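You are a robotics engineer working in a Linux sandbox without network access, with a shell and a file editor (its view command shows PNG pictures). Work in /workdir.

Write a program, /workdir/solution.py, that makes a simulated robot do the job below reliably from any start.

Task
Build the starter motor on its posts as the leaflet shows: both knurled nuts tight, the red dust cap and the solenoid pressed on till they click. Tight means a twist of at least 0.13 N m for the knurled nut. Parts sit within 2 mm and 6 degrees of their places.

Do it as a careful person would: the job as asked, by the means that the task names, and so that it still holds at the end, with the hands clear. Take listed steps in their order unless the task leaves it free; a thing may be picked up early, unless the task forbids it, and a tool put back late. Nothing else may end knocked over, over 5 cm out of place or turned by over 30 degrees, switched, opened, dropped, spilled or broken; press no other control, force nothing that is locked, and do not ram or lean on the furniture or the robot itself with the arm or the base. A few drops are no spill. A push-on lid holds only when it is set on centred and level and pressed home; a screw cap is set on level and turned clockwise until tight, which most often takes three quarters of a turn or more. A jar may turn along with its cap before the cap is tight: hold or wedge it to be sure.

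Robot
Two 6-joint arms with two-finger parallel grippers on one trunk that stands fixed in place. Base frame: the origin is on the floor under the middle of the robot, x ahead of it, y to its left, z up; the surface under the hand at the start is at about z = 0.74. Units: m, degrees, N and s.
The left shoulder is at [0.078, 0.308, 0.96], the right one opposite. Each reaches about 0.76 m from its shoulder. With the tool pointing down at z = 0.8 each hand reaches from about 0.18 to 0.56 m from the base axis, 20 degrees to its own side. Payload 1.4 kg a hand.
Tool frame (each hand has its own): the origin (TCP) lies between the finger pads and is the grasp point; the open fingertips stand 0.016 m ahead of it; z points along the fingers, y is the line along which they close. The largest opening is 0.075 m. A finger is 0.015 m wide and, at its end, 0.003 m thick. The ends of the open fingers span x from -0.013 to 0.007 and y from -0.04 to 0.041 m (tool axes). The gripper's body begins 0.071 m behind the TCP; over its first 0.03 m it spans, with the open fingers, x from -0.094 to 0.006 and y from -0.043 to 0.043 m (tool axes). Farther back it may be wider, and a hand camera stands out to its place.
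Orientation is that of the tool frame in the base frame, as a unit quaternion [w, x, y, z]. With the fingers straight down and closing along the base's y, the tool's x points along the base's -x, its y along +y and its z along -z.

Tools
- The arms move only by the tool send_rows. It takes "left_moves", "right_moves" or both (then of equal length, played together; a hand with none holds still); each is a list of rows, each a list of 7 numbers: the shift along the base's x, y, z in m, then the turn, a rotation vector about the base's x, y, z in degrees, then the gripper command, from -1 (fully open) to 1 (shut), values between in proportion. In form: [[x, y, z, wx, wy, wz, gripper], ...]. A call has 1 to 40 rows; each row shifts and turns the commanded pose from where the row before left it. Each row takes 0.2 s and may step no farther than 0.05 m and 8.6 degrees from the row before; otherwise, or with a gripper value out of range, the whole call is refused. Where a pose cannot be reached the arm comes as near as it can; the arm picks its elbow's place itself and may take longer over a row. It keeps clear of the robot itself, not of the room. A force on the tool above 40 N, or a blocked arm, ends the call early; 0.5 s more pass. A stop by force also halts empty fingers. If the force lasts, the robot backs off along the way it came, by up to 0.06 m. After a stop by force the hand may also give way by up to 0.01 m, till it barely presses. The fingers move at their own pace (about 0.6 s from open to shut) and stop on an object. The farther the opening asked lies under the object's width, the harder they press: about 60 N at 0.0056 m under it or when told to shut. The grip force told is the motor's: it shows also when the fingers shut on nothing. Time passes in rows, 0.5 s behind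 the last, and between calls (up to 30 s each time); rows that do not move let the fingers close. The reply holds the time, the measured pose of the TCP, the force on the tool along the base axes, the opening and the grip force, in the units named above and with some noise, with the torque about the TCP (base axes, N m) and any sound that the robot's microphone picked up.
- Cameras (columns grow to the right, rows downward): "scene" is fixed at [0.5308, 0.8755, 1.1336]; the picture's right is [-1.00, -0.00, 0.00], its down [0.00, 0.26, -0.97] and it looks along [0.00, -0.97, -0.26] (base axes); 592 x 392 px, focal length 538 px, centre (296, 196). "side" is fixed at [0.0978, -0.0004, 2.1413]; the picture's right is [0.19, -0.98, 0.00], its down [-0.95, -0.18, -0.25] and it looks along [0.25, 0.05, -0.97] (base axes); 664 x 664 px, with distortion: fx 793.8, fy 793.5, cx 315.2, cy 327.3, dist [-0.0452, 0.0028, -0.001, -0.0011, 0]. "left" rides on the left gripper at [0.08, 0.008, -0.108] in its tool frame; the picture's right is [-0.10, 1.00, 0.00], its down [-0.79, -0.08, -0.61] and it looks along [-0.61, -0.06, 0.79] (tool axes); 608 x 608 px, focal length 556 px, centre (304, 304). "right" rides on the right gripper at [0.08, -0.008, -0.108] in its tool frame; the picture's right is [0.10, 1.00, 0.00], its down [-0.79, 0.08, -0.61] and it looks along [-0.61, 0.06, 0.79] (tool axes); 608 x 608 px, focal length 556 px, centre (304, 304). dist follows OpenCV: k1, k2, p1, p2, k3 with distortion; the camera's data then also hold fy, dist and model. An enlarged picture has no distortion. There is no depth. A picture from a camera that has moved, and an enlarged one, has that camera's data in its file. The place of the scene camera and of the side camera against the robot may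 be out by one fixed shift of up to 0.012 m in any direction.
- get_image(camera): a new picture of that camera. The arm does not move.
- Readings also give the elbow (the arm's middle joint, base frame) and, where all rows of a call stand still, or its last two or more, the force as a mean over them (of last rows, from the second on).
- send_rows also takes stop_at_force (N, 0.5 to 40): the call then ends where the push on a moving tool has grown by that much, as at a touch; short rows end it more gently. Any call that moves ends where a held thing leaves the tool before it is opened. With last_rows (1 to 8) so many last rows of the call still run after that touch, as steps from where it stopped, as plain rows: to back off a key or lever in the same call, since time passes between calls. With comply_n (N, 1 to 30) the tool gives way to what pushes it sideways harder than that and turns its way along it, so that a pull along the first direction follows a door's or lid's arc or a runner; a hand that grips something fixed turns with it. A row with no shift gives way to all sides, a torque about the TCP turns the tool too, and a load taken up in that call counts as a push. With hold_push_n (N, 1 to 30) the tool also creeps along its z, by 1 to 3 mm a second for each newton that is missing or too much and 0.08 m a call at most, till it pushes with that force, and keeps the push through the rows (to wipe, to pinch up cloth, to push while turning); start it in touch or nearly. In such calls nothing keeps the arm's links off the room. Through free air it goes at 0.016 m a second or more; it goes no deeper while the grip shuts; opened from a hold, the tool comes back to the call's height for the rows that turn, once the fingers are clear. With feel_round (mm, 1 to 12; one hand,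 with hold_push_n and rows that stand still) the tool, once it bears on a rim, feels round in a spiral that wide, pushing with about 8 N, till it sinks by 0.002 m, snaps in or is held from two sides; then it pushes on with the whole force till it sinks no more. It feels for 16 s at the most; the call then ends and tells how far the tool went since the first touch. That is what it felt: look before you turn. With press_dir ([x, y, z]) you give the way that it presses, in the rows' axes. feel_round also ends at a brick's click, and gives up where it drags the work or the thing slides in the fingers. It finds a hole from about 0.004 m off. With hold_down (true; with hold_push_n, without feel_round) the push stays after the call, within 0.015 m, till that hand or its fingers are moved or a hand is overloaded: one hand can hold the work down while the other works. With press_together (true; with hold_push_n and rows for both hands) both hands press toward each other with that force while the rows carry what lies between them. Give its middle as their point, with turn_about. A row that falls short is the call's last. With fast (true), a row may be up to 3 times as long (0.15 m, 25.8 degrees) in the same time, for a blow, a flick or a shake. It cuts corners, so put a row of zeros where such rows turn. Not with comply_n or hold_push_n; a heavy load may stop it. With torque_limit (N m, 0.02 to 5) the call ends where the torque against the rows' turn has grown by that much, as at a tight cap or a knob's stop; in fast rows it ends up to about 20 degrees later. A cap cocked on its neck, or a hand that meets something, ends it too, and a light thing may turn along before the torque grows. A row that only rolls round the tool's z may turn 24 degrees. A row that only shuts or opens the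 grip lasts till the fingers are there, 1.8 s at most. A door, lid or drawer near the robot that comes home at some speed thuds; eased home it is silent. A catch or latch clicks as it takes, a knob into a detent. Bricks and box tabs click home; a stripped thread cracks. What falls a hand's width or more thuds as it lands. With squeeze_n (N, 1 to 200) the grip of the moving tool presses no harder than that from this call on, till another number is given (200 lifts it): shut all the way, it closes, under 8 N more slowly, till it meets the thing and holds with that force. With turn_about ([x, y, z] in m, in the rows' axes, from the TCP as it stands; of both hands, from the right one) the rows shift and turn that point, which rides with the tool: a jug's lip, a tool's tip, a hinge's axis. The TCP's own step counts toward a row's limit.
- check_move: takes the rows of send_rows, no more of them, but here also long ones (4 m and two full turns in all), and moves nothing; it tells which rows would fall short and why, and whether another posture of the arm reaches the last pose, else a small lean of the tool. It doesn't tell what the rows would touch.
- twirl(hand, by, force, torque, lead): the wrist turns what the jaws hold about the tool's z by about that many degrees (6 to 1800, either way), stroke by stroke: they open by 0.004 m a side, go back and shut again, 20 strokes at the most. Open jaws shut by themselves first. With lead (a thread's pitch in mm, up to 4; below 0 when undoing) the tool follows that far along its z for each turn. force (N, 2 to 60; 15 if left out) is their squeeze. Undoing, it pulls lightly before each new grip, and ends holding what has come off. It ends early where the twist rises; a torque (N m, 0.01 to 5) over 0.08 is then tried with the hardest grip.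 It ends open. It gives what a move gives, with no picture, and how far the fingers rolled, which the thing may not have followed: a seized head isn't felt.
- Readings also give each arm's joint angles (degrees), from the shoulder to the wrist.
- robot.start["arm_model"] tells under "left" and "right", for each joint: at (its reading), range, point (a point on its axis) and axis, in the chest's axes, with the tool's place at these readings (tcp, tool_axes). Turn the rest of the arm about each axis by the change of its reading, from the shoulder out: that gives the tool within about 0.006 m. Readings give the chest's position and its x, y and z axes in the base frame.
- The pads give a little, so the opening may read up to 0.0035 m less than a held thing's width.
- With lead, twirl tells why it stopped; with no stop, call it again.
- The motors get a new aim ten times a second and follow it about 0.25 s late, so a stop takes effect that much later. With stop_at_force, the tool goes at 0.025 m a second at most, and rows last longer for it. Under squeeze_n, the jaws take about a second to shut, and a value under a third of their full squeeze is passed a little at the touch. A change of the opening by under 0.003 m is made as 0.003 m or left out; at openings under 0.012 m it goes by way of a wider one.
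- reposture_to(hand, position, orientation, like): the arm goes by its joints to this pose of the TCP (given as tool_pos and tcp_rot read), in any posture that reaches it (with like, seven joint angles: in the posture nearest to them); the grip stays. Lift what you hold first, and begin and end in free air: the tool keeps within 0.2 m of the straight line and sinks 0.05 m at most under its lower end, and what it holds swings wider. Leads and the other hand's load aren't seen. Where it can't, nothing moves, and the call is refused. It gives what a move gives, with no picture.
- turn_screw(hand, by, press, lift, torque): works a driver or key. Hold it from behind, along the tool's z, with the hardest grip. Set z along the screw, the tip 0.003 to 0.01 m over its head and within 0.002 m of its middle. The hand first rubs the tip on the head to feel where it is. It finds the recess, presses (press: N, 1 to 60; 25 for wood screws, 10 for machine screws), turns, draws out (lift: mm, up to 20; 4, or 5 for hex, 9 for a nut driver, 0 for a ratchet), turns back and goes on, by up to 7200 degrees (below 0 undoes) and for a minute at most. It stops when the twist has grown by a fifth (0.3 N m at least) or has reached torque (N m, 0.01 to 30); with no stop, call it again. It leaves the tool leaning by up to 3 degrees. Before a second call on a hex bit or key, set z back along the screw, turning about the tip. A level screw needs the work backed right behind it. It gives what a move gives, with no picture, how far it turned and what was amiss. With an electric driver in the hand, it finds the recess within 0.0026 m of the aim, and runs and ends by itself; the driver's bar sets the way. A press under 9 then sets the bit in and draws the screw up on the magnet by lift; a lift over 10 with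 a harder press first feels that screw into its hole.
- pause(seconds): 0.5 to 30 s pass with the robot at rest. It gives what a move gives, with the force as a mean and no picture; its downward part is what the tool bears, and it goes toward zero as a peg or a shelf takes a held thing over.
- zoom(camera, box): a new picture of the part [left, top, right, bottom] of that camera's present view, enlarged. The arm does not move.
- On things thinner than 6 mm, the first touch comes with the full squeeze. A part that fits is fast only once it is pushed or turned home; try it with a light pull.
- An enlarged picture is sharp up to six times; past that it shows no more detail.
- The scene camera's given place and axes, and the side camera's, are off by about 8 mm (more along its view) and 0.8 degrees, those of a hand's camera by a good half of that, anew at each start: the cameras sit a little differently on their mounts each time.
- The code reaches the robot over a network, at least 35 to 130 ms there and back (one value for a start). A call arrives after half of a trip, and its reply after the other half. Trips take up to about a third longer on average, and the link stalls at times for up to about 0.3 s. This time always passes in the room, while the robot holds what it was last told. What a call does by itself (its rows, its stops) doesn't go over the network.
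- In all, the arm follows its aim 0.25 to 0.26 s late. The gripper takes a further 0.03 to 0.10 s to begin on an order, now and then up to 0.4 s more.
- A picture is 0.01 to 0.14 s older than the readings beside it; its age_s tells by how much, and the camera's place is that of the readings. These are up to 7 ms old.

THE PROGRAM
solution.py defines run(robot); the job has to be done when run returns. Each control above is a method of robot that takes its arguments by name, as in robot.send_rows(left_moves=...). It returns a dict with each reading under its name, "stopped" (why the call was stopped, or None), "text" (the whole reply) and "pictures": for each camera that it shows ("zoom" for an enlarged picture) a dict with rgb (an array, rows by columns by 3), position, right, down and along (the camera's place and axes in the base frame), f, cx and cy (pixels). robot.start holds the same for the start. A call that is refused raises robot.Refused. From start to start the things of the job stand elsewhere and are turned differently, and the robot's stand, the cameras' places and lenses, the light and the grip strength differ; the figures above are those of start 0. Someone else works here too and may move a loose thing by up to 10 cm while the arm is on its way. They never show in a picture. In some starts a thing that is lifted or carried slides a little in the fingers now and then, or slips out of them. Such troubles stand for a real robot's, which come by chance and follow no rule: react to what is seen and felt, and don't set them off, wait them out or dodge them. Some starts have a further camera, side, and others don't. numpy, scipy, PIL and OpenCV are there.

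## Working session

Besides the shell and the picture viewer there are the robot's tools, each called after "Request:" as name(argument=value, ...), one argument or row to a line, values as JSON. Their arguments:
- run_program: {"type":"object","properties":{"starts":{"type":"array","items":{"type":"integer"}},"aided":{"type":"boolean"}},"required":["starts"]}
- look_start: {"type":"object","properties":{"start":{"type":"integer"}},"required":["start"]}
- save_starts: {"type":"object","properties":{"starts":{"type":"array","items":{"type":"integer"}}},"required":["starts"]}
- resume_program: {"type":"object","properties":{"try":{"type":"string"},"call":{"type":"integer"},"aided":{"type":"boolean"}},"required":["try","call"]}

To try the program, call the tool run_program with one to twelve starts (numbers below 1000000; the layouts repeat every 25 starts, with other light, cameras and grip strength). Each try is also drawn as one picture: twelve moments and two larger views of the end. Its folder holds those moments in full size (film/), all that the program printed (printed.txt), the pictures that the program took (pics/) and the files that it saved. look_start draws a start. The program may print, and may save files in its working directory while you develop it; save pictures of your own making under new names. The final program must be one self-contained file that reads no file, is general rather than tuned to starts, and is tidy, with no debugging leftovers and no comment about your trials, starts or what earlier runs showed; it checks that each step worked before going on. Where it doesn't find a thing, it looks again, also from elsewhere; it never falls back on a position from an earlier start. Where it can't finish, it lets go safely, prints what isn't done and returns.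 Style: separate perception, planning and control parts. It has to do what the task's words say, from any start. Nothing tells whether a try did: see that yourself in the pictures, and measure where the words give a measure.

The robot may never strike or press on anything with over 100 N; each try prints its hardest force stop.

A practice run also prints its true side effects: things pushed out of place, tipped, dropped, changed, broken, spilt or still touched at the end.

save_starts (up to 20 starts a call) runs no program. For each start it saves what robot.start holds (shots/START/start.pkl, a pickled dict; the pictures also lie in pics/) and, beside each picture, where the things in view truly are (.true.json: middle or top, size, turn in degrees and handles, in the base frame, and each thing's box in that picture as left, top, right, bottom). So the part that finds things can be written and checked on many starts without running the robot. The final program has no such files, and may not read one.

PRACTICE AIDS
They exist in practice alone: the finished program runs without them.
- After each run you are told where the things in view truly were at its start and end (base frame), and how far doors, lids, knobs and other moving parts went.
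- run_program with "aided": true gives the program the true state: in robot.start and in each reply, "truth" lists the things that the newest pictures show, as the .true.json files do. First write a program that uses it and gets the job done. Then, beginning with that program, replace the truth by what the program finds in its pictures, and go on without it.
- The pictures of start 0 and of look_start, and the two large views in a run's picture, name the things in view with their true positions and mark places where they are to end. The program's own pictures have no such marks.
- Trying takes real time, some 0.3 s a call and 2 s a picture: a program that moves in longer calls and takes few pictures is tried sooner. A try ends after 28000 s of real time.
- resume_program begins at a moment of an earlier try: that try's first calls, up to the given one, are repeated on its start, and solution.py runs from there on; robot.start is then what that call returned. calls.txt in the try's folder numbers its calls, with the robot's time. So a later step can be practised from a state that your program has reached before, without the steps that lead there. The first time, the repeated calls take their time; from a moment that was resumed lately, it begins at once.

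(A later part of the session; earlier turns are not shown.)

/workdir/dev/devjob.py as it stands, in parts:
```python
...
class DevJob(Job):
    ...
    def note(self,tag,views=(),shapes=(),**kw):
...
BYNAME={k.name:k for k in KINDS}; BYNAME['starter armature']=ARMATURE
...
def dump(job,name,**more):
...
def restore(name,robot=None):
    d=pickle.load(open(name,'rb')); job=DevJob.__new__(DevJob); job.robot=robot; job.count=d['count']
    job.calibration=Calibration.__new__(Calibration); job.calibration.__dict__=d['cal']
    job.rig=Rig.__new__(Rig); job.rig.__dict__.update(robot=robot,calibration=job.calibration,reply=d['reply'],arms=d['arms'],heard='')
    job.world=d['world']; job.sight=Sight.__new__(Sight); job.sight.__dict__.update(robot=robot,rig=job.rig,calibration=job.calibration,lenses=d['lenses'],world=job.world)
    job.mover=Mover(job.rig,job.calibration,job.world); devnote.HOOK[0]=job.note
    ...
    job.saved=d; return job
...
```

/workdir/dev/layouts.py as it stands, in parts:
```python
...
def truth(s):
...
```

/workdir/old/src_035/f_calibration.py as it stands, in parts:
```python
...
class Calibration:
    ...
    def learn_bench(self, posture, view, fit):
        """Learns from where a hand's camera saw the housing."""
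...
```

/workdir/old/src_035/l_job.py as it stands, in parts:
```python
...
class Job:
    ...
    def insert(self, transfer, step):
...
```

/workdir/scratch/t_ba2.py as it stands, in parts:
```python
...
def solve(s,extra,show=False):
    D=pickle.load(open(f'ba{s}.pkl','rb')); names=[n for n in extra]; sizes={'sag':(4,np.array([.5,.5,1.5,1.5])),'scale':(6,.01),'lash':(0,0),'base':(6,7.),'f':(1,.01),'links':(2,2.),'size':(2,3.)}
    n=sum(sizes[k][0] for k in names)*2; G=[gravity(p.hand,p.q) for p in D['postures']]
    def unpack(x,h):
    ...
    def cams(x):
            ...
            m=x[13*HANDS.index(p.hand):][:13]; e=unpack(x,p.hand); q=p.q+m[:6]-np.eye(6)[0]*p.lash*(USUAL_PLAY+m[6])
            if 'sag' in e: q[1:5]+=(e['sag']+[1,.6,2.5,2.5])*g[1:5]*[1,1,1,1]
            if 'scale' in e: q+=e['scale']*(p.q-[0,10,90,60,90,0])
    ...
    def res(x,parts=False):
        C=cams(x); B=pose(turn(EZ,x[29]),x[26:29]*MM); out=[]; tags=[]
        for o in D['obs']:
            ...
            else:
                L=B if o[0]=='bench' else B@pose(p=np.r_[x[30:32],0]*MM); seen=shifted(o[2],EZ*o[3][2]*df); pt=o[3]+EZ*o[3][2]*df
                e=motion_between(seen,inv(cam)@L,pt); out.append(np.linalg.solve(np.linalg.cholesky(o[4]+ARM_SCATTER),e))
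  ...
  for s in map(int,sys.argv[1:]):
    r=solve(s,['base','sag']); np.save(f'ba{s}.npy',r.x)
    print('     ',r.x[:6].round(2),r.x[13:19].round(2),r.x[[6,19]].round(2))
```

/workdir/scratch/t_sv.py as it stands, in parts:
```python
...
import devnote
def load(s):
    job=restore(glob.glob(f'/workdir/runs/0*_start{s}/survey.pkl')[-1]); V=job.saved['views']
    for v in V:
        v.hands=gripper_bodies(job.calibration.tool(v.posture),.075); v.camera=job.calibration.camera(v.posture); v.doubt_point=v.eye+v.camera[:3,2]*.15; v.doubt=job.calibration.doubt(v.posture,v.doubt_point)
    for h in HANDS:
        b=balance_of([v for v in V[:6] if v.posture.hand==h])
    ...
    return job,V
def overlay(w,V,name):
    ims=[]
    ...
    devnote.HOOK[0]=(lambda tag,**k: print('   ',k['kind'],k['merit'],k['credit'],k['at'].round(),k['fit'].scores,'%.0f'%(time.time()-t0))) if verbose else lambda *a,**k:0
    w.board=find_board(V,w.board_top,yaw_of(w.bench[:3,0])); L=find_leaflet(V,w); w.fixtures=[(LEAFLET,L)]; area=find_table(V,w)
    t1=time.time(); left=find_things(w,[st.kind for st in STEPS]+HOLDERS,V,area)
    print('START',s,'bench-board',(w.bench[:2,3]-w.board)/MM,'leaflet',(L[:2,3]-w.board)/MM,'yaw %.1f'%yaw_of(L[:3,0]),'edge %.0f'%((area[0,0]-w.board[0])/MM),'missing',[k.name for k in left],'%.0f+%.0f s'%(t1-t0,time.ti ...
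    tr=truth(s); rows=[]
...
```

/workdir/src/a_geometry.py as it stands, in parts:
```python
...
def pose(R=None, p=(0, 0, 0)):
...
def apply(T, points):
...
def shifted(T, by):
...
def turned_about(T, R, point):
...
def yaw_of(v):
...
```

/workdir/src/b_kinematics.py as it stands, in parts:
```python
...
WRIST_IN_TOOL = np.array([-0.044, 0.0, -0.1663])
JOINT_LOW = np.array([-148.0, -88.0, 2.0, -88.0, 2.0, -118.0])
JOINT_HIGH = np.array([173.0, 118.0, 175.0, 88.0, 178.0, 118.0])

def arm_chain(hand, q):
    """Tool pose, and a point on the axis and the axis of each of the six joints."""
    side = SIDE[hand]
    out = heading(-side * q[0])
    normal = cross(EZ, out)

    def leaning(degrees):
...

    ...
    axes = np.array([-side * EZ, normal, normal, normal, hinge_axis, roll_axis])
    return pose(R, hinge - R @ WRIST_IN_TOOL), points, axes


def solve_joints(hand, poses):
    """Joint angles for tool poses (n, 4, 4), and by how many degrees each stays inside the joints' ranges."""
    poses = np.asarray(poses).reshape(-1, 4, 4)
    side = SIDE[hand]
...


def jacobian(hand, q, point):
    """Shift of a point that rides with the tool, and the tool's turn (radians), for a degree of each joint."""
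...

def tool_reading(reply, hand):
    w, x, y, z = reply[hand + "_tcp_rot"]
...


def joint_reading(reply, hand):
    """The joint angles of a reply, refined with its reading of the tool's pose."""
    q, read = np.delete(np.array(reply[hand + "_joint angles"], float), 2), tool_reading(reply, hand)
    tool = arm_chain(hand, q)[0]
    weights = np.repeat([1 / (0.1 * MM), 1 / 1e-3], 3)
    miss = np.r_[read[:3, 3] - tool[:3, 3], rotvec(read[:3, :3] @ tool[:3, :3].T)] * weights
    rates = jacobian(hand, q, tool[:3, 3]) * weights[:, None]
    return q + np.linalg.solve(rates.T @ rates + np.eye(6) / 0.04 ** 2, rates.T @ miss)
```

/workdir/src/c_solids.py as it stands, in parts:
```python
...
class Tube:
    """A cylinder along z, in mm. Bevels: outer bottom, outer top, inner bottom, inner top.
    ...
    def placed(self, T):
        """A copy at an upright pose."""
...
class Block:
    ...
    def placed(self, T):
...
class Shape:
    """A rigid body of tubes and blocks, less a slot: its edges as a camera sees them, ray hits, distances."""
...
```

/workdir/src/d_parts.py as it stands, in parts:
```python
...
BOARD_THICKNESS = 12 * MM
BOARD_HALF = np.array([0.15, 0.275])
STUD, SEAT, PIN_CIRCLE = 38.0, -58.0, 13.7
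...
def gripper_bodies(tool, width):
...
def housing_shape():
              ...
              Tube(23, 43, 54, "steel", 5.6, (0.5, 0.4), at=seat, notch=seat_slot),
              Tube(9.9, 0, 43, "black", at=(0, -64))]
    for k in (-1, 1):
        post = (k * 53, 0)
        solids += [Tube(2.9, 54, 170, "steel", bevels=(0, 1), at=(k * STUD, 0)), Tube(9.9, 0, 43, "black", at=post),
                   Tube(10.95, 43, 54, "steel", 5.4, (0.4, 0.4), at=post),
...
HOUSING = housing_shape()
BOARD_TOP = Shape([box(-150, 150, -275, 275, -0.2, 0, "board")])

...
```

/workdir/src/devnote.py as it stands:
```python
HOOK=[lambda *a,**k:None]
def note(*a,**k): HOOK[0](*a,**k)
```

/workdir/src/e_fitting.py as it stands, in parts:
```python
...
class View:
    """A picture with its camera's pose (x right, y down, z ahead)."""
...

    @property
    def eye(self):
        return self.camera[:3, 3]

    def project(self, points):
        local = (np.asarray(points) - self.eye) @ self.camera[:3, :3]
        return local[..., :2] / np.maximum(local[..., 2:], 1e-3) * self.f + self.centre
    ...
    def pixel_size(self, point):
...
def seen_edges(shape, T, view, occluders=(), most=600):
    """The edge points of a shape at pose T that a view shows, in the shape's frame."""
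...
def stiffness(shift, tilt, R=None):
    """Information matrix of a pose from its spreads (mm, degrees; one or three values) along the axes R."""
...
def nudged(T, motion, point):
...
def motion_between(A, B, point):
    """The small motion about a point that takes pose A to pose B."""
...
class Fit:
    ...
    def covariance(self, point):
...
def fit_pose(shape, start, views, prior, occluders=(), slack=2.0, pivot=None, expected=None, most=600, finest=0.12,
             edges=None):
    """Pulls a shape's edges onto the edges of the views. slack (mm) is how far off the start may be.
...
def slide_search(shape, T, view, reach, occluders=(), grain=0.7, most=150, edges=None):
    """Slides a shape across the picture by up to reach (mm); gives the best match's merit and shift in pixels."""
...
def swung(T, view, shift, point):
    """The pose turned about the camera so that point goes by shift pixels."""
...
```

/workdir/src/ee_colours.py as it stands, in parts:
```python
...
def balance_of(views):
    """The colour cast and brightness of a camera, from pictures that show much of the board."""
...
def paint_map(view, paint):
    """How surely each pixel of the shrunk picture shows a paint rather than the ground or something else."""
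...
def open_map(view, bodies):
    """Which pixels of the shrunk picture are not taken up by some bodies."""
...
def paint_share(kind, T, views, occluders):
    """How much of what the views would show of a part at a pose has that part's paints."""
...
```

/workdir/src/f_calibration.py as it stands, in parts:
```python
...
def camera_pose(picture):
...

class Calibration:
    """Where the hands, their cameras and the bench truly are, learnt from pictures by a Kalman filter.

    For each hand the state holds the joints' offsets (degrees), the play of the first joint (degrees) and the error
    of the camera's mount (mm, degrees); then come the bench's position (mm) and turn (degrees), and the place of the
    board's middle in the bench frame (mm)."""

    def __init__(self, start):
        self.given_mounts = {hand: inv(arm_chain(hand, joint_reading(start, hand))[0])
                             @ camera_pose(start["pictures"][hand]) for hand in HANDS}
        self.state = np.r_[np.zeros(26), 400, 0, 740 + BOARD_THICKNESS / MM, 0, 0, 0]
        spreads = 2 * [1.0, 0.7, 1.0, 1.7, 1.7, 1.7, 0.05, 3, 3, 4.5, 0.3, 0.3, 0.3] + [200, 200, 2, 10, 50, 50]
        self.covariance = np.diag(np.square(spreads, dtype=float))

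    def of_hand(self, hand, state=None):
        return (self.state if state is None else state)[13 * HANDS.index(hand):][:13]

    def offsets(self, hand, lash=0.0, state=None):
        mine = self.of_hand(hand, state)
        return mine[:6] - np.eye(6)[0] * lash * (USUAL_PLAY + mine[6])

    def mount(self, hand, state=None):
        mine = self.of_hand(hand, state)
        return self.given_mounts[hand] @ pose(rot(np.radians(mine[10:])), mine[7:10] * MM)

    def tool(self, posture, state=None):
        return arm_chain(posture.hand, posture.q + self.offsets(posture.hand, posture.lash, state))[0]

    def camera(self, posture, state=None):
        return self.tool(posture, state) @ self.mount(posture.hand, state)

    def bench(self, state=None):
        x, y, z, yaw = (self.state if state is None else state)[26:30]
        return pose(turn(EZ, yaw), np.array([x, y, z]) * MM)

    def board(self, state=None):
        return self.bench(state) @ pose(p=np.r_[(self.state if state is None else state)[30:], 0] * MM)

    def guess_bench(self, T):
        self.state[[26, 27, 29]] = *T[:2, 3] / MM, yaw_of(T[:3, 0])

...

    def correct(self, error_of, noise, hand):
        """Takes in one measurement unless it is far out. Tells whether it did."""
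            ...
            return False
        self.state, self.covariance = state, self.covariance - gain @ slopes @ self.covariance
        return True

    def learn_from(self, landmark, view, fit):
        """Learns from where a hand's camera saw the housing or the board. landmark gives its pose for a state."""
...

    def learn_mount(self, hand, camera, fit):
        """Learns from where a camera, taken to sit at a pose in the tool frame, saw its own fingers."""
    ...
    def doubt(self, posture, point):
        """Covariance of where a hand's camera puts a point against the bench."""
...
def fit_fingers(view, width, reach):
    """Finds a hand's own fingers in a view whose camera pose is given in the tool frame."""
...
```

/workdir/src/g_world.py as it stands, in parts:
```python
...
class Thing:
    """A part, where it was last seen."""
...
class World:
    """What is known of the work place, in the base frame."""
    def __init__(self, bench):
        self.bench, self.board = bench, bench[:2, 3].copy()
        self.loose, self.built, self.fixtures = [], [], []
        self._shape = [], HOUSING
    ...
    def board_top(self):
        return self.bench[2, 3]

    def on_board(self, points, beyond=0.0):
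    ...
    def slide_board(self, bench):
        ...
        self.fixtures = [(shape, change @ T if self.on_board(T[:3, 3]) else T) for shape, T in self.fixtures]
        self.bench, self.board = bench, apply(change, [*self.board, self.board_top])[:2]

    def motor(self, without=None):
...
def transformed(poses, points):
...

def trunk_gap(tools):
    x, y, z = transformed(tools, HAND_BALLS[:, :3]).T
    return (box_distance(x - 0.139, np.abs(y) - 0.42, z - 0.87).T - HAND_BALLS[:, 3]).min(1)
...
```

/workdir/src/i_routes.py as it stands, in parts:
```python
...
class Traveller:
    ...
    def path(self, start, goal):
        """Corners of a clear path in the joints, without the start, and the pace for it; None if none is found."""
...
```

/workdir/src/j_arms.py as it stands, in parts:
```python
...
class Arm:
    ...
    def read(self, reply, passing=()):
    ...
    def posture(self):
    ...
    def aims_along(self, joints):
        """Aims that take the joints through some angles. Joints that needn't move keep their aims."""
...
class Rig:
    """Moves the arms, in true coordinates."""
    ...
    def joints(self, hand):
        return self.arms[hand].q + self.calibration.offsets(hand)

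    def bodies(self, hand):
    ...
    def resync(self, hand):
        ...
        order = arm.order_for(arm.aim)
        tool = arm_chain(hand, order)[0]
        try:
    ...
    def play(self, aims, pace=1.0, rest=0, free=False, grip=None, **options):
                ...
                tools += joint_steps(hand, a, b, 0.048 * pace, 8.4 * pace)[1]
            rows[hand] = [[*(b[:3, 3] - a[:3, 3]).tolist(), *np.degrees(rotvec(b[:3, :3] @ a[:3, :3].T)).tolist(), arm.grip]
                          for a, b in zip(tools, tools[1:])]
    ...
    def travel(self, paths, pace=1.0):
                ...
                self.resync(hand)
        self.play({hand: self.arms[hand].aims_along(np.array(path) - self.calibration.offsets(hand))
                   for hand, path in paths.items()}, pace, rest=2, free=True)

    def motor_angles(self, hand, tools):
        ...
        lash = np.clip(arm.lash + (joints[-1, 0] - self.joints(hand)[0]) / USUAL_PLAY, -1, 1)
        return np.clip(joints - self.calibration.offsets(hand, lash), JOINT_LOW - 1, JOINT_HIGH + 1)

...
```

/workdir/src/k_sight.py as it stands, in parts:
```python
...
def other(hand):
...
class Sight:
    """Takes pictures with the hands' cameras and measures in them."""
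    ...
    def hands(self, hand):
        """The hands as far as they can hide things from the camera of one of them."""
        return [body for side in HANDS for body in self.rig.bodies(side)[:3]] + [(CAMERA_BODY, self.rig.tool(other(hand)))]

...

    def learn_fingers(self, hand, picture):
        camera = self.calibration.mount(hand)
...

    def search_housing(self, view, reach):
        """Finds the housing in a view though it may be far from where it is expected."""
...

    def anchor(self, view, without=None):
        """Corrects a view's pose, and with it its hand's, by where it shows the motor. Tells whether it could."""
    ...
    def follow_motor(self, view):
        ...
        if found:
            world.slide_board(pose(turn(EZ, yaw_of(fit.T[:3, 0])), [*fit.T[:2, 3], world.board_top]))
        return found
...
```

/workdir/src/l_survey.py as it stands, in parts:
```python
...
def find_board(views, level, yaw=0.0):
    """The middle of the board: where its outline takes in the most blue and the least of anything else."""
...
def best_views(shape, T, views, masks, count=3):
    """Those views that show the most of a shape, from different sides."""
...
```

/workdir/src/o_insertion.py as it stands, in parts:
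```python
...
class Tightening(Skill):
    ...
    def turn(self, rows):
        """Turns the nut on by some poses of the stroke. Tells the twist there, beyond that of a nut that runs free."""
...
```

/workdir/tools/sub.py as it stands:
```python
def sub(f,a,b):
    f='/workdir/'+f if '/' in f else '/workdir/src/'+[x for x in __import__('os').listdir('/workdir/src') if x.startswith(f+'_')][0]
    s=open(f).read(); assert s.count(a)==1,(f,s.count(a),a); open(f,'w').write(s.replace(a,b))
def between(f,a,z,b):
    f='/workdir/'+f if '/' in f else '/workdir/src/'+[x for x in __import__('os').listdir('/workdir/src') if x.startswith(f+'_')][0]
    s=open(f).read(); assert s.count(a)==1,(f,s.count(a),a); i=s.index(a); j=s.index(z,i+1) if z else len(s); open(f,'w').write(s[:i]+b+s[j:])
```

```bash
cd /workdir
python3 - <<'E'
import sys; sys.path.insert(0,'tools')
from sub import *
sub('b','''

def arm_chain(hand, q):
    """Tool pose, and a point on the axis and the axis of each of the six joints."""
    side = SIDE[hand]
''','''# How each arm truly stands, against where its readings and orders take it to stand. The calibration keeps this up.
AS_READ = np.eye(4)
ARM_STANDS = {hand: AS_READ for hand in HANDS}


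def arm_chain(hand, q, stand=None):
    """Tool pose, and a point on the axis and the axis of each of the six joints."""
    side, stand = SIDE[hand], ARM_STANDS[hand] if stand is None else stand
''')
sub('b','''    return pose(R, hinge - R @ WRIST_IN_TOOL), points, axes''','''    return stand @ pose(R, hinge - R @ WRIST_IN_TOOL), apply(stand, points), axes @ stand[:3, :3].T''')
sub('b','''    poses = np.asarray(poses).reshape(-1, 4, 4)''','''    poses = inv(ARM_STANDS[hand]) @ np.asarray(poses).reshape(-1, 4, 4)''')
sub('b','''    tool = arm_chain(hand, q)[0]
    weights''','''    tool = arm_chain(hand, q, AS_READ)[0]
    weights''')
sub('b','''    rates = jacobian(hand, q, tool[:3, 3]) *''','''    rates = jacobian(hand, q, apply(ARM_STANDS[hand], tool[:3, 3])) *''')
sub('b','''def tool_reading''','''def sag(hand, q):
    """By how many degrees the links bend at each joint under the weight of the hand."""
    tool, points, axes = arm_chain(hand, q, AS_READ)
    levers = apply(tool, HAND_MASS_AT) - points
    return SAG_PER_METRE * (axes[:, 1] * levers[:, 0] - axes[:, 0] * levers[:, 1])


def tool_reading''')
sub('b','''JOINT_LOW =''','''HAND_MASS_AT, SAG_PER_METRE = np.array([-0.04, 0, -0.12]), np.array([0, 1.27, 0.7, 3.2, 3.4, 0])
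JOINT_LOW =''')
between('f','class Calibration','    def correct','''class Calibration:
    """Where the hands, their cameras and the bench truly are, learnt from pictures by a Kalman filter.

    For each hand the state holds the joints' offsets (degrees), the play of the first joint (degrees), the error of the
    camera's mount and that of the arm's stand (mm, degrees); then come the bench's position (mm) and turn (degrees)."""

    SPREADS = [0.6, 0.5, 0.6, 2, 2, 2, 0.04] + [3, 3, 5.5, 0.3, 0.3, 0.3] + [9, 2.5, 2, 0.25, 0.4]

    def __init__(self, start):
        self.given_mounts = {hand: inv(arm_chain(hand, joint_reading(start, hand), AS_READ)[0])
                             @ camera_pose(start["pictures"][hand]) for hand in HANDS}
        usual = [np.r_[0, 0, 0.4, np.zeros(13), 0.2 * SIDE[hand], -0.75] for hand in HANDS]
        self.covariance = np.diag(np.square(2 * self.SPREADS + [200, 200, 2, 10], dtype=float))
        self.adopt(np.r_[usual[0], usual[1], 400, 0, 740 + BOARD_THICKNESS / MM, 0])

    def adopt(self, state):
        self.state = state
        ARM_STANDS.update({hand: self.stand(hand) for hand in HANDS})

    def share(self, hand):
        return np.arange(len(self.SPREADS)) + len(self.SPREADS) * HANDS.index(hand)

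    def of_hand(self, hand, state=None):
        return (self.state if state is None else state)[self.share(hand)]

    def offsets(self, hand, q, lash=0.0, state=None):
        """By how much the true angles of the joints exceed their readings."""
        mine = self.of_hand(hand, state)
        return mine[:6] + sag(hand, q) - np.eye(6)[0] * lash * (USUAL_PLAY + mine[6])

    def mount(self, hand, state=None):
        mine = self.of_hand(hand, state)
        return self.given_mounts[hand] @ pose(rot(np.radians(mine[10:13])), mine[7:10] * MM)

    def mount_spread(self, hand):
        return math.sqrt(self.covariance.diagonal()[self.share(hand)[7:10]].max())

    def stand(self, hand, state=None):
        mine = self.of_hand(hand, state)
        return nudged(AS_READ, np.r_[mine[13:16] * MM, np.radians(mine[16:]), 0], SHOULDER * [1, SIDE[hand], 1])

    def tool(self, posture, state=None):
        hand, q, lash = posture
        return arm_chain(hand, q + self.offsets(hand, q, lash, state), self.stand(hand, state))[0]

    def camera(self, posture, state=None):
        return self.tool(posture, state) @ self.mount(posture.hand, state)

    def bench(self, state=None):
        x, y, z, yaw = (self.state if state is None else state)[-4:]
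        return pose(turn(EZ, yaw), np.array([x, y, z]) * MM)

    def guess_bench(self, T):
        self.state[[-4, -3, -1]] = *T[:2, 3] / MM, yaw_of(T[:3, 0])

    def slopes(self, error_of, state, hand):
        error, slopes = error_of(state), np.zeros((6, len(state)))
        for k in [*self.share(hand), -4, -3, -2, -1]:
            slopes[:, k] = (error_of(state + 0.01 * np.eye(len(state))[k]) - error) / 0.01
        return error, slopes

''')
sub('f','''        self.state, self.covariance = state, self.covariance - gain @ slopes @ self.covariance
''','''        self.adopt(state)
        self.covariance = self.covariance - gain @ slopes @ self.covariance
''')
between('f','    def learn_from','    def learn_mount','''    def learn_bench(self, view, fit):
        """Learns from where a hand's camera saw the housing or the board."""
        seen = inv(view.camera) @ fit.T
        return self.correct(lambda state: motion_between(self.camera(view.posture, state) @ seen, self.bench(state), fit.point),
                            fit.covariance(fit.point) + ARM_SCATTER, view.posture.hand)

''')
sub('d','''BOARD_TOP = Shape([box(-150, 150, -275, 275, -0.2, 0, "board")])''','''BOARD_TOP = Shape([box(-150, 150, -275, 275, -0.2, 0, "board").placed(pose(p=BOARD_MIDDLE))])''')
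sub('d','''BOARD_HALF = np.array([0.15, 0.275])''','''BOARD_HALF, BOARD_MIDDLE = np.array([0.15, 0.275]), np.array([24.7, -14.85, 0]) * MM''')
sub('g','''        self.bench, self.board = bench, bench[:2, 3].copy()
''','''        self.bench = bench
''')
sub('g','''    @property
    def board_top''','''    @property
    def board(self):
        return apply(self.bench, BOARD_MIDDLE)[:2]

    @property
    def board_top''')
sub('g','''        self.bench, self.board = bench, apply(change, [*self.board, self.board_top])[:2]''','''        self.bench = bench''')
sub('g','''def trunk_gap(tools):
    x, y, z = transformed(tools, HAND_BALLS[:, :3]).T''','''def trunk_gap(hand, tools):
    x, y, z = transformed(inv(ARM_STANDS[hand]) @ tools, HAND_BALLS[:, :3]).T''')
sub('h','trunk_gap(tools)','trunk_gap(hand, tools)'); sub('i','trunk_gap(tools)','trunk_gap(self.hand, tools)')
sub('j','''        return self.arms[hand].q + self.calibration.offsets(hand)
''','''        return self.arms[hand].q + self.calibration.offsets(hand, self.arms[hand].q)

    def readings_at(self, hand, joints, lash=0.0):
        return np.array([q - self.calibration.offsets(hand, q, lash) for q in joints])
''')
sub('j','''        tool = arm_chain(hand, order)[0]''','''        tool = arm_chain(hand, order, AS_READ)[0]''')
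sub('j','''            rows[hand] = [[*(b''','''            tools = inv(ARM_STANDS[hand]) @ np.array(tools)
            rows[hand] = [[*(b''')
sub('j','''aims_along(np.array(path) - self.calibration.offsets(hand))
                   for hand''','''aims_along(self.readings_at(hand, path)) for hand''')
sub('j','''np.clip(joints - self.calibration.offsets(hand, lash), JOINT''','''np.clip(self.readings_at(hand, joints, lash), JOINT''')
between('k','    def learn_fingers','    def search_housing','''    def learn_fingers(self, hand, view):
        camera = self.calibration.mount(hand)
        fit = fit_fingers(View(view.rgb, view.f, view.centre, camera), self.rig.arms[hand].width,
                          1 + 2.5 * self.calibration.mount_spread(hand))
        return fit.score > 0.7 and self.calibration.learn_mount(hand, camera, fit)

''')
between('k','    def search_housing','    def anchor','''    def search_housing(self, view):
        """Finds the housing in a view though it may be far from where it is expected."""
        bench, starts = self.calibration.bench(), []
        middle = apply(bench, HOUSING.middle)
        reach = min(6 + 3 * math.sqrt(self.calibration.doubt(view.posture, middle).diagonal()[:3].max()) / MM, 80)
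        for roll, scale in itertools.product((-5, -2.5, 0, 2.5, 5), (0.9, 0.95, 1, 1.05, 1.1)) if reach > 15 else [(0, 1)]:
            T = shifted(turned_about(bench, turn(middle - view.eye, roll), middle), (middle - view.eye) * (scale - 1))
            merit, shift = slide_search(HOUSING, T, view, reach, grain=1.5, most=200)
            starts.append((merit, swung(T, view, shift, apply(T, HOUSING.middle))))
        starts.sort(key=lambda start: -start[0])
        fit = max((fit_pose(HOUSING, T, [view], stiffness(30, 6), slack=5) for _, T in starts[:3]), key=lambda fit: fit.score)
        return fit_pose(HOUSING, fit.T, [view], stiffness(30, 6), slack=1, most=1200)

    def learn_housing(self, view):
        """Calibrates with a view of the bare housing. Tells whether it showed the housing well."""
        self.place(view, sure=True)
        if len(seen_edges(HOUSING, self.calibration.bench(), view)[0]) < 250:
            return False
        fit = self.search_housing(view)
        note("housing", hand=view.posture.hand, fit=fit, moved=motion_between(self.calibration.bench(), fit.T, fit.point))
        return fit.score > 0.55 and fit.count > 250 and self.calibration.learn_bench(view, fit)

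    def learn_board(self, view):
        """Calibrates with the edges of the board that a view shows: first those of its colour, then all."""
        self.place(view, sure=True)
        bench = self.calibration.bench()
        occluders = [(HOUSING, bench)]
        points = seen_edges(BOARD_TOP, bench, view, occluders)[0]
        if len(points) < 25:
            return False
        blue = cv2.resize(paint_map(view, "board") // 2 + 60, tuple(view.size.tolist()))
        coloured = View(np.dstack([blue] * 3), view.f, view.centre, view.camera)
        coloured.hands = view.hands
        fit = fit_pose(BOARD_TOP, bench, [coloured], stiffness(10, 1.5), occluders, 9, points.mean(0), finest=2)
        fit = fit_pose(BOARD_TOP, fit.T, [view], stiffness(30, 6), occluders, 1.5, points.mean(0))
        note("board", hand=view.posture.hand, fit=fit, moved=motion_between(bench, fit.T, fit.point))
        return fit.score > 0.6 and self.calibration.learn_bench(view, fit)

    def place(self, view, sure=False):
        """Gives a view, taken with the hand open, the pose that the calibration now makes of its posture."""
        view.camera = self.calibration.camera(view.posture)
        view.doubt_point = view.eye + view.camera[:3, 2] * 0.3
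        view.doubt = np.zeros((6, 6)) if sure else self.calibration.doubt(view.posture, view.doubt_point)
        view.hands = gripper_bodies(self.calibration.tool(view.posture), FULL_OPENING) + view.hands[3:]

''')
sub('k','''return [body for side in HANDS for body in''','''return [body for side in (hand, other(hand)) for body in''')
E
cd scratch; cat > t_cal.py <<'E'
"""recalibrates the survey data sets with the present code"""
import sys; sys.path.insert(0,'/workdir/dev')
import os; os.chdir('/workdir/scratch')
from devjob import *
import devnote
for s in [int(a) for a in sys.argv[1:] if a!='v']:
    d=pickle.load(open(glob.glob(f'/workdir/runs/036_start{s}/survey.pkl')[-1],'rb')); V=d['views']; t=time.time()
    st=pickle.load(open(f'/workdir/shots/{s}/start.pkl','rb')); c=Calibration(st); c.given_mounts=d['cal']['given_mounts']; c.guess_bench(pose(None,[*d['cal']['state'][26:28]*MM+[.006,-.008],0]))
    job=DevJob.__new__(DevJob); job.calibration=c; job.count=0; job.world=World(c.bench()); job.rig=Rig.__new__(Rig); job.rig.__dict__.update(calibration=c,reply=d['reply'],arms=d['arms'],heard='')
    S=job.sight=Sight.__new__(Sight); S.__dict__.update(rig=job.rig,calibration=c,lenses=d['lenses'],world=job.world)
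    devnote.HOOK[0]=(lambda tag,**k: print('   ',tag,k['hand'],k['fit'].scores,k['fit'].counts,np.r_[k['moved'][:3]/MM,np.degrees(k['moved'][3:])])) if 'v' in sys.argv else lambda *a,**k:0
    ok=[]
    for h in HANDS:
        mine=[v for v in V[:6] if v.posture.hand==h]; b=balance_of(mine)
        for v in V:
            if v.posture.hand==h: v.balance=b
        for v in mine: ok+=[S.learn_fingers(h,v),S.learn_housing(v)]
        for v in mine: ok+=[S.learn_board(v)]
    for v in V[6:]: ok+=[S.learn_housing(v),S.learn_board(v)]
    for v in V: S.place(v)
    job.world.bench=c.bench(); print(s,''.join('.x'[int(o)] for o in ok),c.state[-4:],c.state[13:18],c.state[31:36],'%.0f s'%(time.time()-t),flush=True)
    dump(job,f'survey{s}.pkl',views=V)
E
python3 - <<'E'
s=open('t_sv.py').read()
a=s.index('def load'); b=s.index('def overlay')
s=s[:a]+'''def load(s):
    job=restore(f'survey{s}.pkl'); V=job.saved['views']
    for v in V: v.hands=[]; job.sight.place(v)
    return job,V
'''+s[b:]
s=s.replace("w.board=find_board(V,w.board_top,yaw_of(w.bench[:3,0])); ","").replace("'bench-board',(w.bench[:2,3]-w.board)/MM,","").replace(">8*MM",">3*MM")
open('t_sv.py','w').write(s)
s=open('../dev/devjob.py').read()
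s=s.replace("job.calibration.__dict__=d['cal']","job.calibration.__dict__=d['cal']; job.calibration.adopt(job.calibration.state)")
open('../dev/devjob.py','w').write(s)
E
export OMP_NUM_THREADS=1; python3 t_cal.py 0 2 3 4 5 > a.txt 2>&1 & python3 t_cal.py 6 7 9 10 14 15 > b.txt 2>&1; wait; cat a.txt b.txt;  python3 t_cal.py 1 v
```

```text
0 xxxxxxxxxxxxxxxxxx.xxx.x.x.xxx.xxx.x.x.x.x [478.95  10.11 751.02   0.46] [ 2.52  0.14  0.42  0.22 -0.77] [-2.28 -0.19  0.59 -0.1  -0.62] 5 s
2 xxxxxxxxxxxxxxxxxxxxxx.x.x.xxxxxxx.x.x.x.x [436.35  50.66 750.3   -0.32] [-1.33  1.86  0.72  0.24 -0.83] [ 3.57 -1.81  0.67 -0.07 -1.35] 5 s
3 xxxxxxxxxxxxxxxxxx.x.x.x...x..xxxx.x.x.x.x [431.49 151.89 751.13  -0.33] [-1.49  0.46  0.56  0.31 -0.73] [ 0.35 -0.46  0.29 -0.12 -1.  ] 4 s
4 xxxxxxxxxxxxxxxxxxxxxx.x.x.x.xxxxx.x.x.x.x [414.78  55.54 752.85   0.01] [ 4.57  2.23 -1.36  0.55 -1.23] [-3.02 -2.2   0.44 -0.47 -0.53] 4 s
5 xxxxxxxxxxxxxxxxxxxxxx.x.x.xxxxxxx.x.x.x.x [435.84   1.73 751.7   -0.22] [ 3.1  -0.1   0.89  0.37 -0.86] [-2.28  0.14 -0.55  0.07 -0.63] 4 s
6 xxxxxxxxxxxxxxxxxxxxxx.x.x.xxxxxxx.x.x.x.x [429.91 108.57 751.84   0.34] [ 4.65  2.04 -0.47  0.35 -0.76] [-5.61 -2.17  0.63 -0.29 -0.96] 5 s
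7 xxxxxxxxxxxxxxxxxxxxxx...x.x.xxxxx.x...x.x [383.16   5.51 751.85  -0.08] [ 7.53  1.86 -0.74  0.35 -0.67] [-7.11 -1.92  1.   -0.35 -0.97] 4 s
9 xxxxxxxxxxxxxxxxxxxxxx.x.x.xxxxxxx.x.x.x.x [422.77  51.3  752.21  -0.47] [ 4.02  1.07 -0.4   0.31 -0.02] [-4.65 -1.21  0.19  0.06 -0.56] 4 s
10 xxxxxxxxxxxxxxxxxxxxxxxx.x.x.xxxxx.x.x.x.x [466.95  53.99 752.02  -0.39] [-3.9  -1.2  -0.33  0.33 -0.87] [-0.55  1.    0.51 -0.08 -1.17] 4 s
14 xxxxxxxxxxxxxxxxxxxxxxxx.x.xxxxxxx.x.x.x.x [430.66 103.55 751.19  -0.02] [ 0.77  0.49  0.65  0.17 -0.48] [-1.89 -0.6   0.25 -0.13 -0.91] 4 s
15 xxxxxxxxxxxxxxxxxxxxxxxx.x.xxxxxxxxx.x.x.x [480.87 107.72 751.17   0.1 ] [ 3.09 -0.78  0.57  0.08 -0.9 ] [-4.4   0.72  0.25 -0.15 -0.55] 5 s
    housing left [0.78] [1474.] [-3.47  9.53  0.68 -1.65  0.79  1.46]
    housing left [0.79] [1682.] [ 0.06 -1.34  0.83 -0.26 -0.73 -0.22]
    housing left [0.81] [1480.] [0.32 0.7  0.54 0.12 0.12 0.19]
    board left [0.8] [65.] [-0.66  0.3  -1.13 -0.02  0.01  0.04]
    board left [0.91] [106.] [ 0.18 -0.3  -1.99  0.01 -0.05 -0.08]
    board left [0.81] [93.] [ 0.8  -1.03 -1.18  0.13 -0.09  0.23]
    housing right [0.75] [1494.] [ 2.72  4.99  5.11  2.87 -0.51 -2.1 ]
    housing right [0.8] [1675.] [-0.21  1.12  0.54  0.33 -0.74  0.11]
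    housing right [0.76] [1482.] [-0.22 -0.28  0.8  -0.    0.1  -0.07]
    board right [0.79] [62.] [-0.57 -0.94 -1.7  -0.    0.11 -0.15]
    board right [0.88] [104.] [ 0.36  0.05 -2.02 -0.05 -0.15  0.07]
    board right [0.81] [94.] [ 0.31  0.54 -0.63 -0.03 -0.01 -0.12]
    housing right [0.74] [930.] [-0.33  1.36  0.09  0.05 -0.13  0.03]
    board right [0.94] [160.] [ 0.07  0.49 -1.48  0.11 -0.06  0.08]
    housing right [0.76] [1643.] [ 0.14 -0.01  0.47  0.05 -0.14  0.07]
    board right [0.88] [123.] [ 0.47 -0.04 -1.32  0.    0.03  0.12]
    board right [0.88] [76.] [ 0.53 -0.23 -0.18 -0.   -0.15  0.08]
    board right [0.93] [90.] [ 1.78  1.33  0.9   0.16 -0.05  0.02]
    board right [0.92] [187.] [ 1.02  1.11 -0.24  0.1   0.2   0.15]
    housing right [0.71] [1425.] [ 0.66  3.48 -1.06  0.1  -0.3   0.01]
    board right [0.89] [271.] [ 0.32  0.68 -1.32  0.04 -0.02  0.07]
    housing left [0.73] [666.] [-0.66 -0.25  1.58  0.07 -0.32 -0.17]
    board left [0.89] [184.] [ 1.13  0.27 -2.4   0.02 -0.32 -0.17]
    housing left [0.79] [1054.] [ 0.21  0.11  0.19  0.   -0.19 -0.06]
    board left [0.9] [81.] [-0.02 -0.58 -0.17  0.04  0.01 -0.1 ]
    board left [0.82] [38.] [ 0.06 -0.7  -0.2   0.02  0.02 -0.14]
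    board left [1.] [31.] [ 0.92  1.38  0.58  0.22 -0.09 -0.08]
    board left [1.] [55.] [ 0.63  0.99  0.79  0.22 -0.09 -0.03]
    board left [0.99] [92.] [ 0.37  1.02 -0.4   0.12 -0.01 -0.05]
1 xxxxxxxxxxxxxxxxxxxxxx.x.x.xxxxxxx.x.x.x.x [418.89   3.78 752.6   -0.24] [-2.25 -2.55 -0.36  0.17 -1.1 ] [ 2.07  2.53 -0.17 -0.2  -0.92] 4 s
```

```bash
cd /workdir/scratch; cp t_ba2.py t_ba3.py; python3 - <<'E'
s=open('t_ba3.py').read()
s=s.replace("np.r_[x[30:32],0]*MM); seen=shifted(o[2],EZ*o[3][2]*df); pt=o[3]+EZ*o[3][2]*df","np.r_[x[30:32],ee[0]]*MM); k=ee[1]*.003*(o[0]=='bench'); seen=shifted(o[2],o[3]*k); pt=o[3]*(1+k)")
s=s.replace("C=cams(x); B=","ee=unpack(x,'left')['size']; C=cams(x); B=")
s=s.replace("r=solve(s,['base','sag']); np.save(f'ba{s}.npy',r.x)","r=solve(s,['base','sag','size']); print('  SIZE',r.x[42:44]*3,r.x[28],r.x[[9,22]]-pickle.load(open(f'ba{s}.pkl','rb'))['x0'][[9,22]])").replace("[1,.6,2.5,2.5]","[1.27,.7,3.2,3.4]").replace("[.5,.5,1.5,1.5]","[.1,.1,.1,.1]")
open('t_ba3.py','w').write(s)
E
export OMP_NUM_THREADS=1; python3 t_ba3.py 0 1 2 3 > a.txt 2>&1 & python3 t_ba3.py 6 7 9 10 > b.txt 2>&1; wait; cat a.txt b.txt | grep -v "^     " | cut -c1-100
```

```text
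0 ['base', 'sag', 'size'] cost 37 {'part': 0.49, 'bench': 0.42, 'board': 0.46} bench [477.    5.  75
  SIZE [-1.851 -0.23 ] 752.6044609719728 [-1.451 -0.393]
1 ['base', 'sag', 'size'] cost 33 {'part': 0.47, 'bench': 0.39, 'board': 0.42} bench [426.7   4.9 75
  SIZE [-1.936 -0.457] 752.8592923222914 [-0.964 -0.325]
2 ['base', 'sag', 'size'] cost 38 {'part': 0.49, 'bench': 0.5, 'board': 0.42} bench [427.1  55.1 752
  SIZE [-1.943 -0.434] 752.8666444878357 [-1.785 -1.088]
3 ['base', 'sag', 'size'] cost 20 {'part': 0.39, 'bench': 0.37, 'board': 0.33} bench [426.9 154.8 75
  SIZE [-1.883 -0.717] 752.4089169096717 [-0.896 -0.664]
6 ['base', 'sag', 'size'] cost 24 {'part': 0.33, 'bench': 0.41, 'board': 0.34} bench [426.8 105.1 75
  SIZE [-1.713 -0.463] 752.5566708915935 [-0.837 -0.305]
7 ['base', 'sag', 'size'] cost 35 {'part': 0.52, 'bench': 0.43, 'board': 0.38} bench [376.8   5.  75
  SIZE [-1.813 -0.565] 752.9222256568304 [-1.006 -0.806]
9 ['base', 'sag', 'size'] cost 25 {'part': 0.4, 'bench': 0.42, 'board': 0.36} bench [426.9  55.  752
  SIZE [-1.662 -0.288] 752.7644285290141 [-0.822 -0.667]
10 ['base', 'sag', 'size'] cost 38 {'part': 0.59, 'bench': 0.48, 'board': 0.43} bench [476.7  55.  7
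  SIZE [-1.698 -0.412] 752.5855342708353 [-0.738 -0.888]
```

```bash
cd /workdir; python3 - <<'E'
import sys; sys.path.insert(0,'tools')
from sub import *
sub('d','''box(-150, 150, -275, 275, -0.2, 0, "board").placed''','''box(-150, 150, -275, 275, -1.2, -1, "board").placed''')
sub('d','''np.array([24.7, -14.85, 0]) * MM''','''np.array([24.7, -14.85, -0.8]) * MM''')
sub('d','''Tube(9.9, 0, 43, "black", at=(0, -64))''','''Tube(9.9, -0.8, 43, "black", at=(0, -64))''')
sub('d','''Tube(9.9, 0, 43, "black", at=post)''','''Tube(9.9, -0.8, 43, "black", at=post)''')
sub('g','''        return self.bench[2, 3]
''','''        return self.bench[2, 3] + BOARD_MIDDLE[2]
''')
sub('f','740 + BOARD_THICKNESS / MM, 0])','741 + BOARD_THICKNESS / MM, 0])')
sub('k','''[*fit.T[:2, 3], world.board_top]))''','''[*fit.T[:2, 3], world.bench[2, 3]]))''')
E
grep -n "board_top\|bench\[2" src/*.py | cut -c1-150; cd scratch; export OMP_NUM_THREADS=1; (python3 t_cal.py 0 1 2 3 4 5 >/dev/null; python3 t_sv.py 0 1 2 3 4 5) > a.txt 2>&1 & (python3 t_cal.py 6 7 9 10 14 15 > /dev/null; python3 t_sv.py 6 7 9 10 14 15) > b.txt 2>&1; wait; cat a.txt b.txt | grep -v "   frame \["
```

```text
src/g_world.py:38:    def board_top(self):
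src/g_world.py:39:        return self.bench[2, 3] + BOARD_MIDDLE[2]
src/g_world.py:45:        return self.board_top - BOARD_THICKNESS * ~self.on_board(points, beyond)
src/i_routes.py:18:    spots = np.c_[world.board + cells @ world.bench[:2, :2].T, np.full(len(cells), world.board_top)]
src/k_sight.py:133:            world.slide_board(pose(turn(EZ, yaw_of(fit.T[:3, 0])), [*fit.T[:2, 3], world.bench[2, 3]]))
src/l_survey.py:29:    points, ground = seen_from_above(views, ["board", "wood"], world.board_top - BOARD_THICKNESS, 0.0)
src/l_survey.py:36:    foot = pose(world.bench[:3, :3], [*world.board, world.board_top - BOARD_THICKNESS])
src/l_survey.py:203:    evidence = Evidence(kind, views, masks, area, world.board_top - BOARD_THICKNESS)
src/o_insertion.py:232:        self.axis = np.r_[self.seat[:2, 3], job.world.board_top]
START 0 leaflet [258.944  53.116] yaw -5.6 edge -230 missing [] 3+49 s
   cap 0.84 t0, solenoid 0.83 t90, armature 0.77, gear 0.74 BAD([-0.  1. -0.] tilt 180/0 yaw 0), plate 0.72, frame 0.61, plate 0.86, drive 0.80, bracket 0.68, holder 0.88[109. -64.], holder 0.87[ 99. 135.], fork 0.66, plunger 0.53, carrier 0.34 BAD([ 43. 139. -16.] tilt 86/0 yaw 27), nut 0.91, gear 0.89, gear 0.88, nut 0.88, spring 0.77, gear 0.72
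START 1 leaflet [265.703  27.155] yaw -4.5 edge -222 missing [] 3+45 s
   cap 0.82 t6, solenoid 0.82 t90, plate 0.80, gear 0.78, armature 0.78, frame 0.72, drive 0.87, bracket 0.79, plate 0.72, holder 0.87[100. 134.], holder 0.86[108. -66.], fork 0.80, carrier 0.52 BAD([-3.  0.  3.] tilt 76/76 yaw 0), plunger 0.52, nut 0.92, nut 0.87, gear 0.83, spring 0.81, gear 0.79, gear 0.78
START 2 leaflet [256.834 -14.099] yaw 0.9 edge -226 missing ['solenoid plunger'] 2+53 s
   cap 0.87 t7, plate 0.76, armature 0.74, solenoid 0.73 t90, gear 0.72 BAD([-0.  1.  1.] tilt 164/15 yaw 0), frame 0.42 BAD([ 7.  4. -6.] tilt 5/15 yaw 125), plate 0.82, drive 0.70, bracket 0.54 BAD([ 0.  1. -0.] tilt 0/0 yaw -8), holder 0.85[100. 134.], holder 0.83[108. -66.], fork 0.75, carrier 0.66, nut 0.89, nut 0.89, gear 0.88 BAD([-0. -1.  1.] tilt 7/0 yaw 0), gear 0.82 BAD([ 0. -1.  1.] tilt 7/0 yaw 0), gear 0.81, spring 0.65
START 3 leaflet [250.714  30.139] yaw -6.2 edge -226 missing ['armature'] 2+61 s
   frame 0.79 BAD([ 2.  2. -1.] tilt 13/13 yaw -52), gear 0.78 BAD([-0.  2.  0.] tilt 180/0 yaw 0), plate 0.78, solenoid 0.76 t90, cap 0.75 t39, plate 0.81, drive 0.81, bracket 0.75, holder 0.90[100. 134.], holder 0.89[108. -66.], fork 0.79, carrier 0.67, plunger 0.31 BAD([ 37. 108.   1.] tilt 171/0 yaw 0), nut 0.92, gear 0.89, nut 0.89, gear 0.86, spring 0.85, gear 0.80
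START 4 leaflet [255.908 -45.144] yaw -4.7 edge -225 missing ['shift fork', 'armature', 'holder'] 2+51 s
   cap 0.92 t180, frame 0.82 BAD([ 1.  1. -0.] tilt 180/0 yaw 28), plate 0.80, solenoid 0.78 t90, gear 0.56 BAD([ 0. -1. -0.] tilt 8/15 yaw 0), drive 0.84, plate 0.77, bracket 0.77, holder 0.90[109. -66.], plunger 0.64, carrier 0.35 BAD([166.  71. -17.] tilt 71/0 yaw -50), nut 0.97, nut 0.95, gear 0.93, gear 0.83, spring 0.79, gear 0.76
START 5 leaflet [257.917  16.858] yaw -3.4 edge -227 missing [] 2+51 s
   frame 0.85 BAD([ 2.  1. -0.] tilt 180/0 yaw -88), solenoid 0.84 t90, cap 0.81 t0, armature 0.80, plate 0.79, gear 0.77, drive 0.88, plate 0.82, bracket 0.77, holder 0.91[101. 135.], holder 0.89[108. -66.], fork 0.79, carrier 0.68, plunger 0.55 BAD([281. -87. -11.] tilt 90/0 yaw 0), nut 0.96, gear 0.90, nut 0.89, gear 0.85, gear 0.83, spring 0.70 BAD([-1. -2.  3.] tilt 120/90 yaw 0)
START 6 leaflet [248.558 -10.069] yaw -4.4 edge -229 missing ['solenoid plunger'] 3+45 s
   solenoid 0.86 t90, cap 0.85 t6, plate 0.80, armature 0.77, frame 0.74 BAD([-0.  0. -0.] tilt 167/13 yaw 4), gear 0.51 BAD([-0.  1.  0.] tilt 180/0 yaw 0), plate 0.87, drive 0.82, bracket 0.58 BAD([1. 0. 0.] tilt 25/24 yaw -12), holder 0.90[ 99. 136.], holder 0.87[109. -65.], fork 0.76, carrier 0.49, nut 0.92, gear 0.84, gear 0.84, spring 0.80, nut 0.77, gear 0.66
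START 7 leaflet [260.672  26.373] yaw -1.1 edge -218 missing [] 2+56 s
   frame 0.82, plate 0.80, armature 0.80, cap 0.67 t0, gear 0.56 BAD([-2. -4.  3.] tilt 168/17 yaw 0), solenoid 0.36 t83, plate 0.90, drive 0.85, bracket 0.76, holder 0.89[101. 135.], holder 0.88[109. -66.], fork 0.75, carrier 0.74, plunger 0.63, nut 0.92, nut 0.88, gear 0.83, spring 0.82, gear 0.81, gear 0.80
START 9 leaflet [270.73   34.273] yaw 4.5 edge -225 missing ['shift fork'] 3+51 s
   solenoid 0.84 t90, frame 0.83, cap 0.82 t0, plate 0.81, armature 0.79, gear 0.70 BAD([0. 2. 0.] tilt 158/21 yaw 0), bracket 0.80, plate 0.77, drive 0.67, holder 0.92[101. 134.], holder 0.87[108. -66.], plunger 0.65, carrier 0.33 BAD([ 79. 102. -22.] tilt 86/0 yaw -46), nut 0.97, gear 0.90, nut 0.89, gear 0.88, spring 0.84, gear 0.78
START 10 leaflet [275.357  20.201] yaw 3.1 edge -229 missing [] 3+54 s
   cap 0.85 t0, solenoid 0.81 t108, armature 0.76, plate 0.76, gear 0.75 BAD([-0.  1. -0.] tilt 180/0 yaw 0), frame 0.47, plate 0.84, drive 0.83, bracket 0.74, holder 0.89[101. 135.], holder 0.86[108. -66.], fork 0.67, plunger 0.50, carrier 0.37 BAD([300. 390. -11.] tilt 180/0 yaw -28), nut 0.92, nut 0.90, gear 0.89, spring 0.84, gear 0.78, gear 0.66
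START 14 leaflet [221.731   0.681] yaw 1.2 edge -225 missing ['solenoid plunger'] 1+55 s
   cap 0.88 t0, frame 0.82 BAD([ 1.  0. -0.] tilt 180/0 yaw 49), armature 0.78, solenoid 0.76 t106, plate 0.51 BAD([-1. -0. -4.] tilt 180/0 yaw 34), gear 0.49, drive 0.84, plate 0.81, bracket 0.71, holder 0.89[109. -65.], holder 0.87[100. 135.], fork 0.77, carrier 0.68, gear 0.92 BAD([-0. -1.  1.] tilt 7/0 yaw 0), nut 0.91, gear 0.86, nut 0.84 BAD([ 0. -1.  0.] tilt 0/180 yaw 0), gear 0.81, spring 0.65
START 15 leaflet [268.297  -8.733] yaw -0.1 edge -227 missing [] 2+48 s
   solenoid 0.90 t90, gear 0.80 BAD([-0.  1.  0.] tilt 180/0 yaw 0), plate 0.80, cap 0.79 t0, armature 0.78, frame 0.67, drive 0.91, plate 0.85, bracket 0.77, holder 0.90[100. 135.], holder 0.89[108. -65.], plunger 0.50, fork 0.39 BAD([  82. -155.   -0.] tilt 180/0 yaw -24), carrier 0.38 BAD([ 82. 447. -21.] tilt 84/0 yaw 12), nut 0.93, nut 0.89, gear 0.83, gear 0.81, spring 0.79, gear 0.68
```

```bash
cd /workdir/scratch; cat > t_crop.py <<'E'
from t_sv import *
def load_world(s):
    job,V=load(s); w=job.world; W=pickle.load(open(f'world{s}.pkl','rb')); w.fixtures=[(LEAFLET,W['leaflet'])]
    th=[Thing(BYNAME[n] if isinstance(n,str) else HOLDERS[n],T) for n,T in W['things']]
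    return job,V,th
def truth_in(s,w):
    x=np.load(f'ba{s}.npy'); M=w.bench@inv(pose(None,[x[26]*MM,x[27]*MM,.7528]))
    return [dict(t,centre=apply(M,t['centre']),yaw=t['yaw']+yaw_of(M[:3,0])) for t in truth(s)]
if __name__=='__main__':
  rows=[]
  for a in sys.argv[1:]:
    s,name=a.split(':'); s=int(s); job,V,th=load_world(s); w=job.world
    t=[t for t in truth_in(s,w) if name in t['name']][0]; k=BYNAME[t['name']]; R=turn(EZ,t['yaw']); T=pose(R,t['centre']-R@k.shape.middle)
    masks=[open_map(v,w.motor()) for v in V]; near=best_views(k.shape,T,V,masks,4); row=[]
    print(a,t['centre'],t['tilt'],'paint',[round(float(paint_share(k,T,[v],w.motor())),2) for v in near],'edges',fit_pose(k.shape,T,near,stiffness(2,3),w.motor()).scores)
    for v in near:
        c=v.project(t['centre']); r=k.shape.radius*1.3/v.pixel_size(t['centre']); A=np.array([[100/r,0,100-c[0]*100/r],[0,100/r,100-c[1]*100/r]])
        pm=cv2.resize(functools.reduce(np.maximum,[paint_map(v,p) for p in set(k.shape.paints)]),(608,608))
        row+=[cv2.warpAffine(v.rgb[:,:,::-1].copy(),A,(200,200),flags=cv2.INTER_CUBIC),cv2.warpAffine(np.dstack([pm]*3),A,(200,200))]
    rows.append(np.hstack(row+[np.zeros((200,200,3),np.uint8)]*(8-len(row))))
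  cv2.imwrite('crop.jpg',np.vstack(rows),[1,90])
E
python3 t_crop.py 2:plunger 6:plunger 14:plunger 0:carrier 9:carrier 15:carrier 3:armature 9:fork 4:fork
```

```text
2:plunger [0.65  0.098 0.76 ] 0 paint [0.53, 0.39, 0.42, 0.39] edges [0.61  0.663 0.668 0.682]
6:plunger [ 0.657 -0.133  0.761] 0 paint [0.57, 0.34, 0.41, 0.35] edges [0.713 0.676 0.703 0.699]
14:plunger [ 0.522 -0.084  0.773] 0 paint [0.36, 0.3, 0.55, 0.27] edges [0.68  0.711 0.663 0.704]
0:carrier [ 0.699 -0.271  0.771] 0 paint [0.6, 0.61] edges [0.45 0.48]
9:carrier [0.623 0.143 0.773] 0 paint [0.74, 0.77, 0.61, 0.64] edges [0.42  0.44  0.452 0.49 ]
15:carrier [ 0.692 -0.188  0.772] 0 paint [0.59, 0.64, 0.55] edges [0.471 0.542 0.453]
3:armature [0.276 0.208 0.79 ] 0 paint [0.73, 0.73] edges [0.765 0.704]
9:fork [0.278 0.038 0.748] 0 paint [0.69, 0.75, 0.64, 0.5] edges [0.731 0.68  0.729 0.725]
4:fork [0.249 0.194 0.748] 0 paint [0.71] edges [0.705]
```

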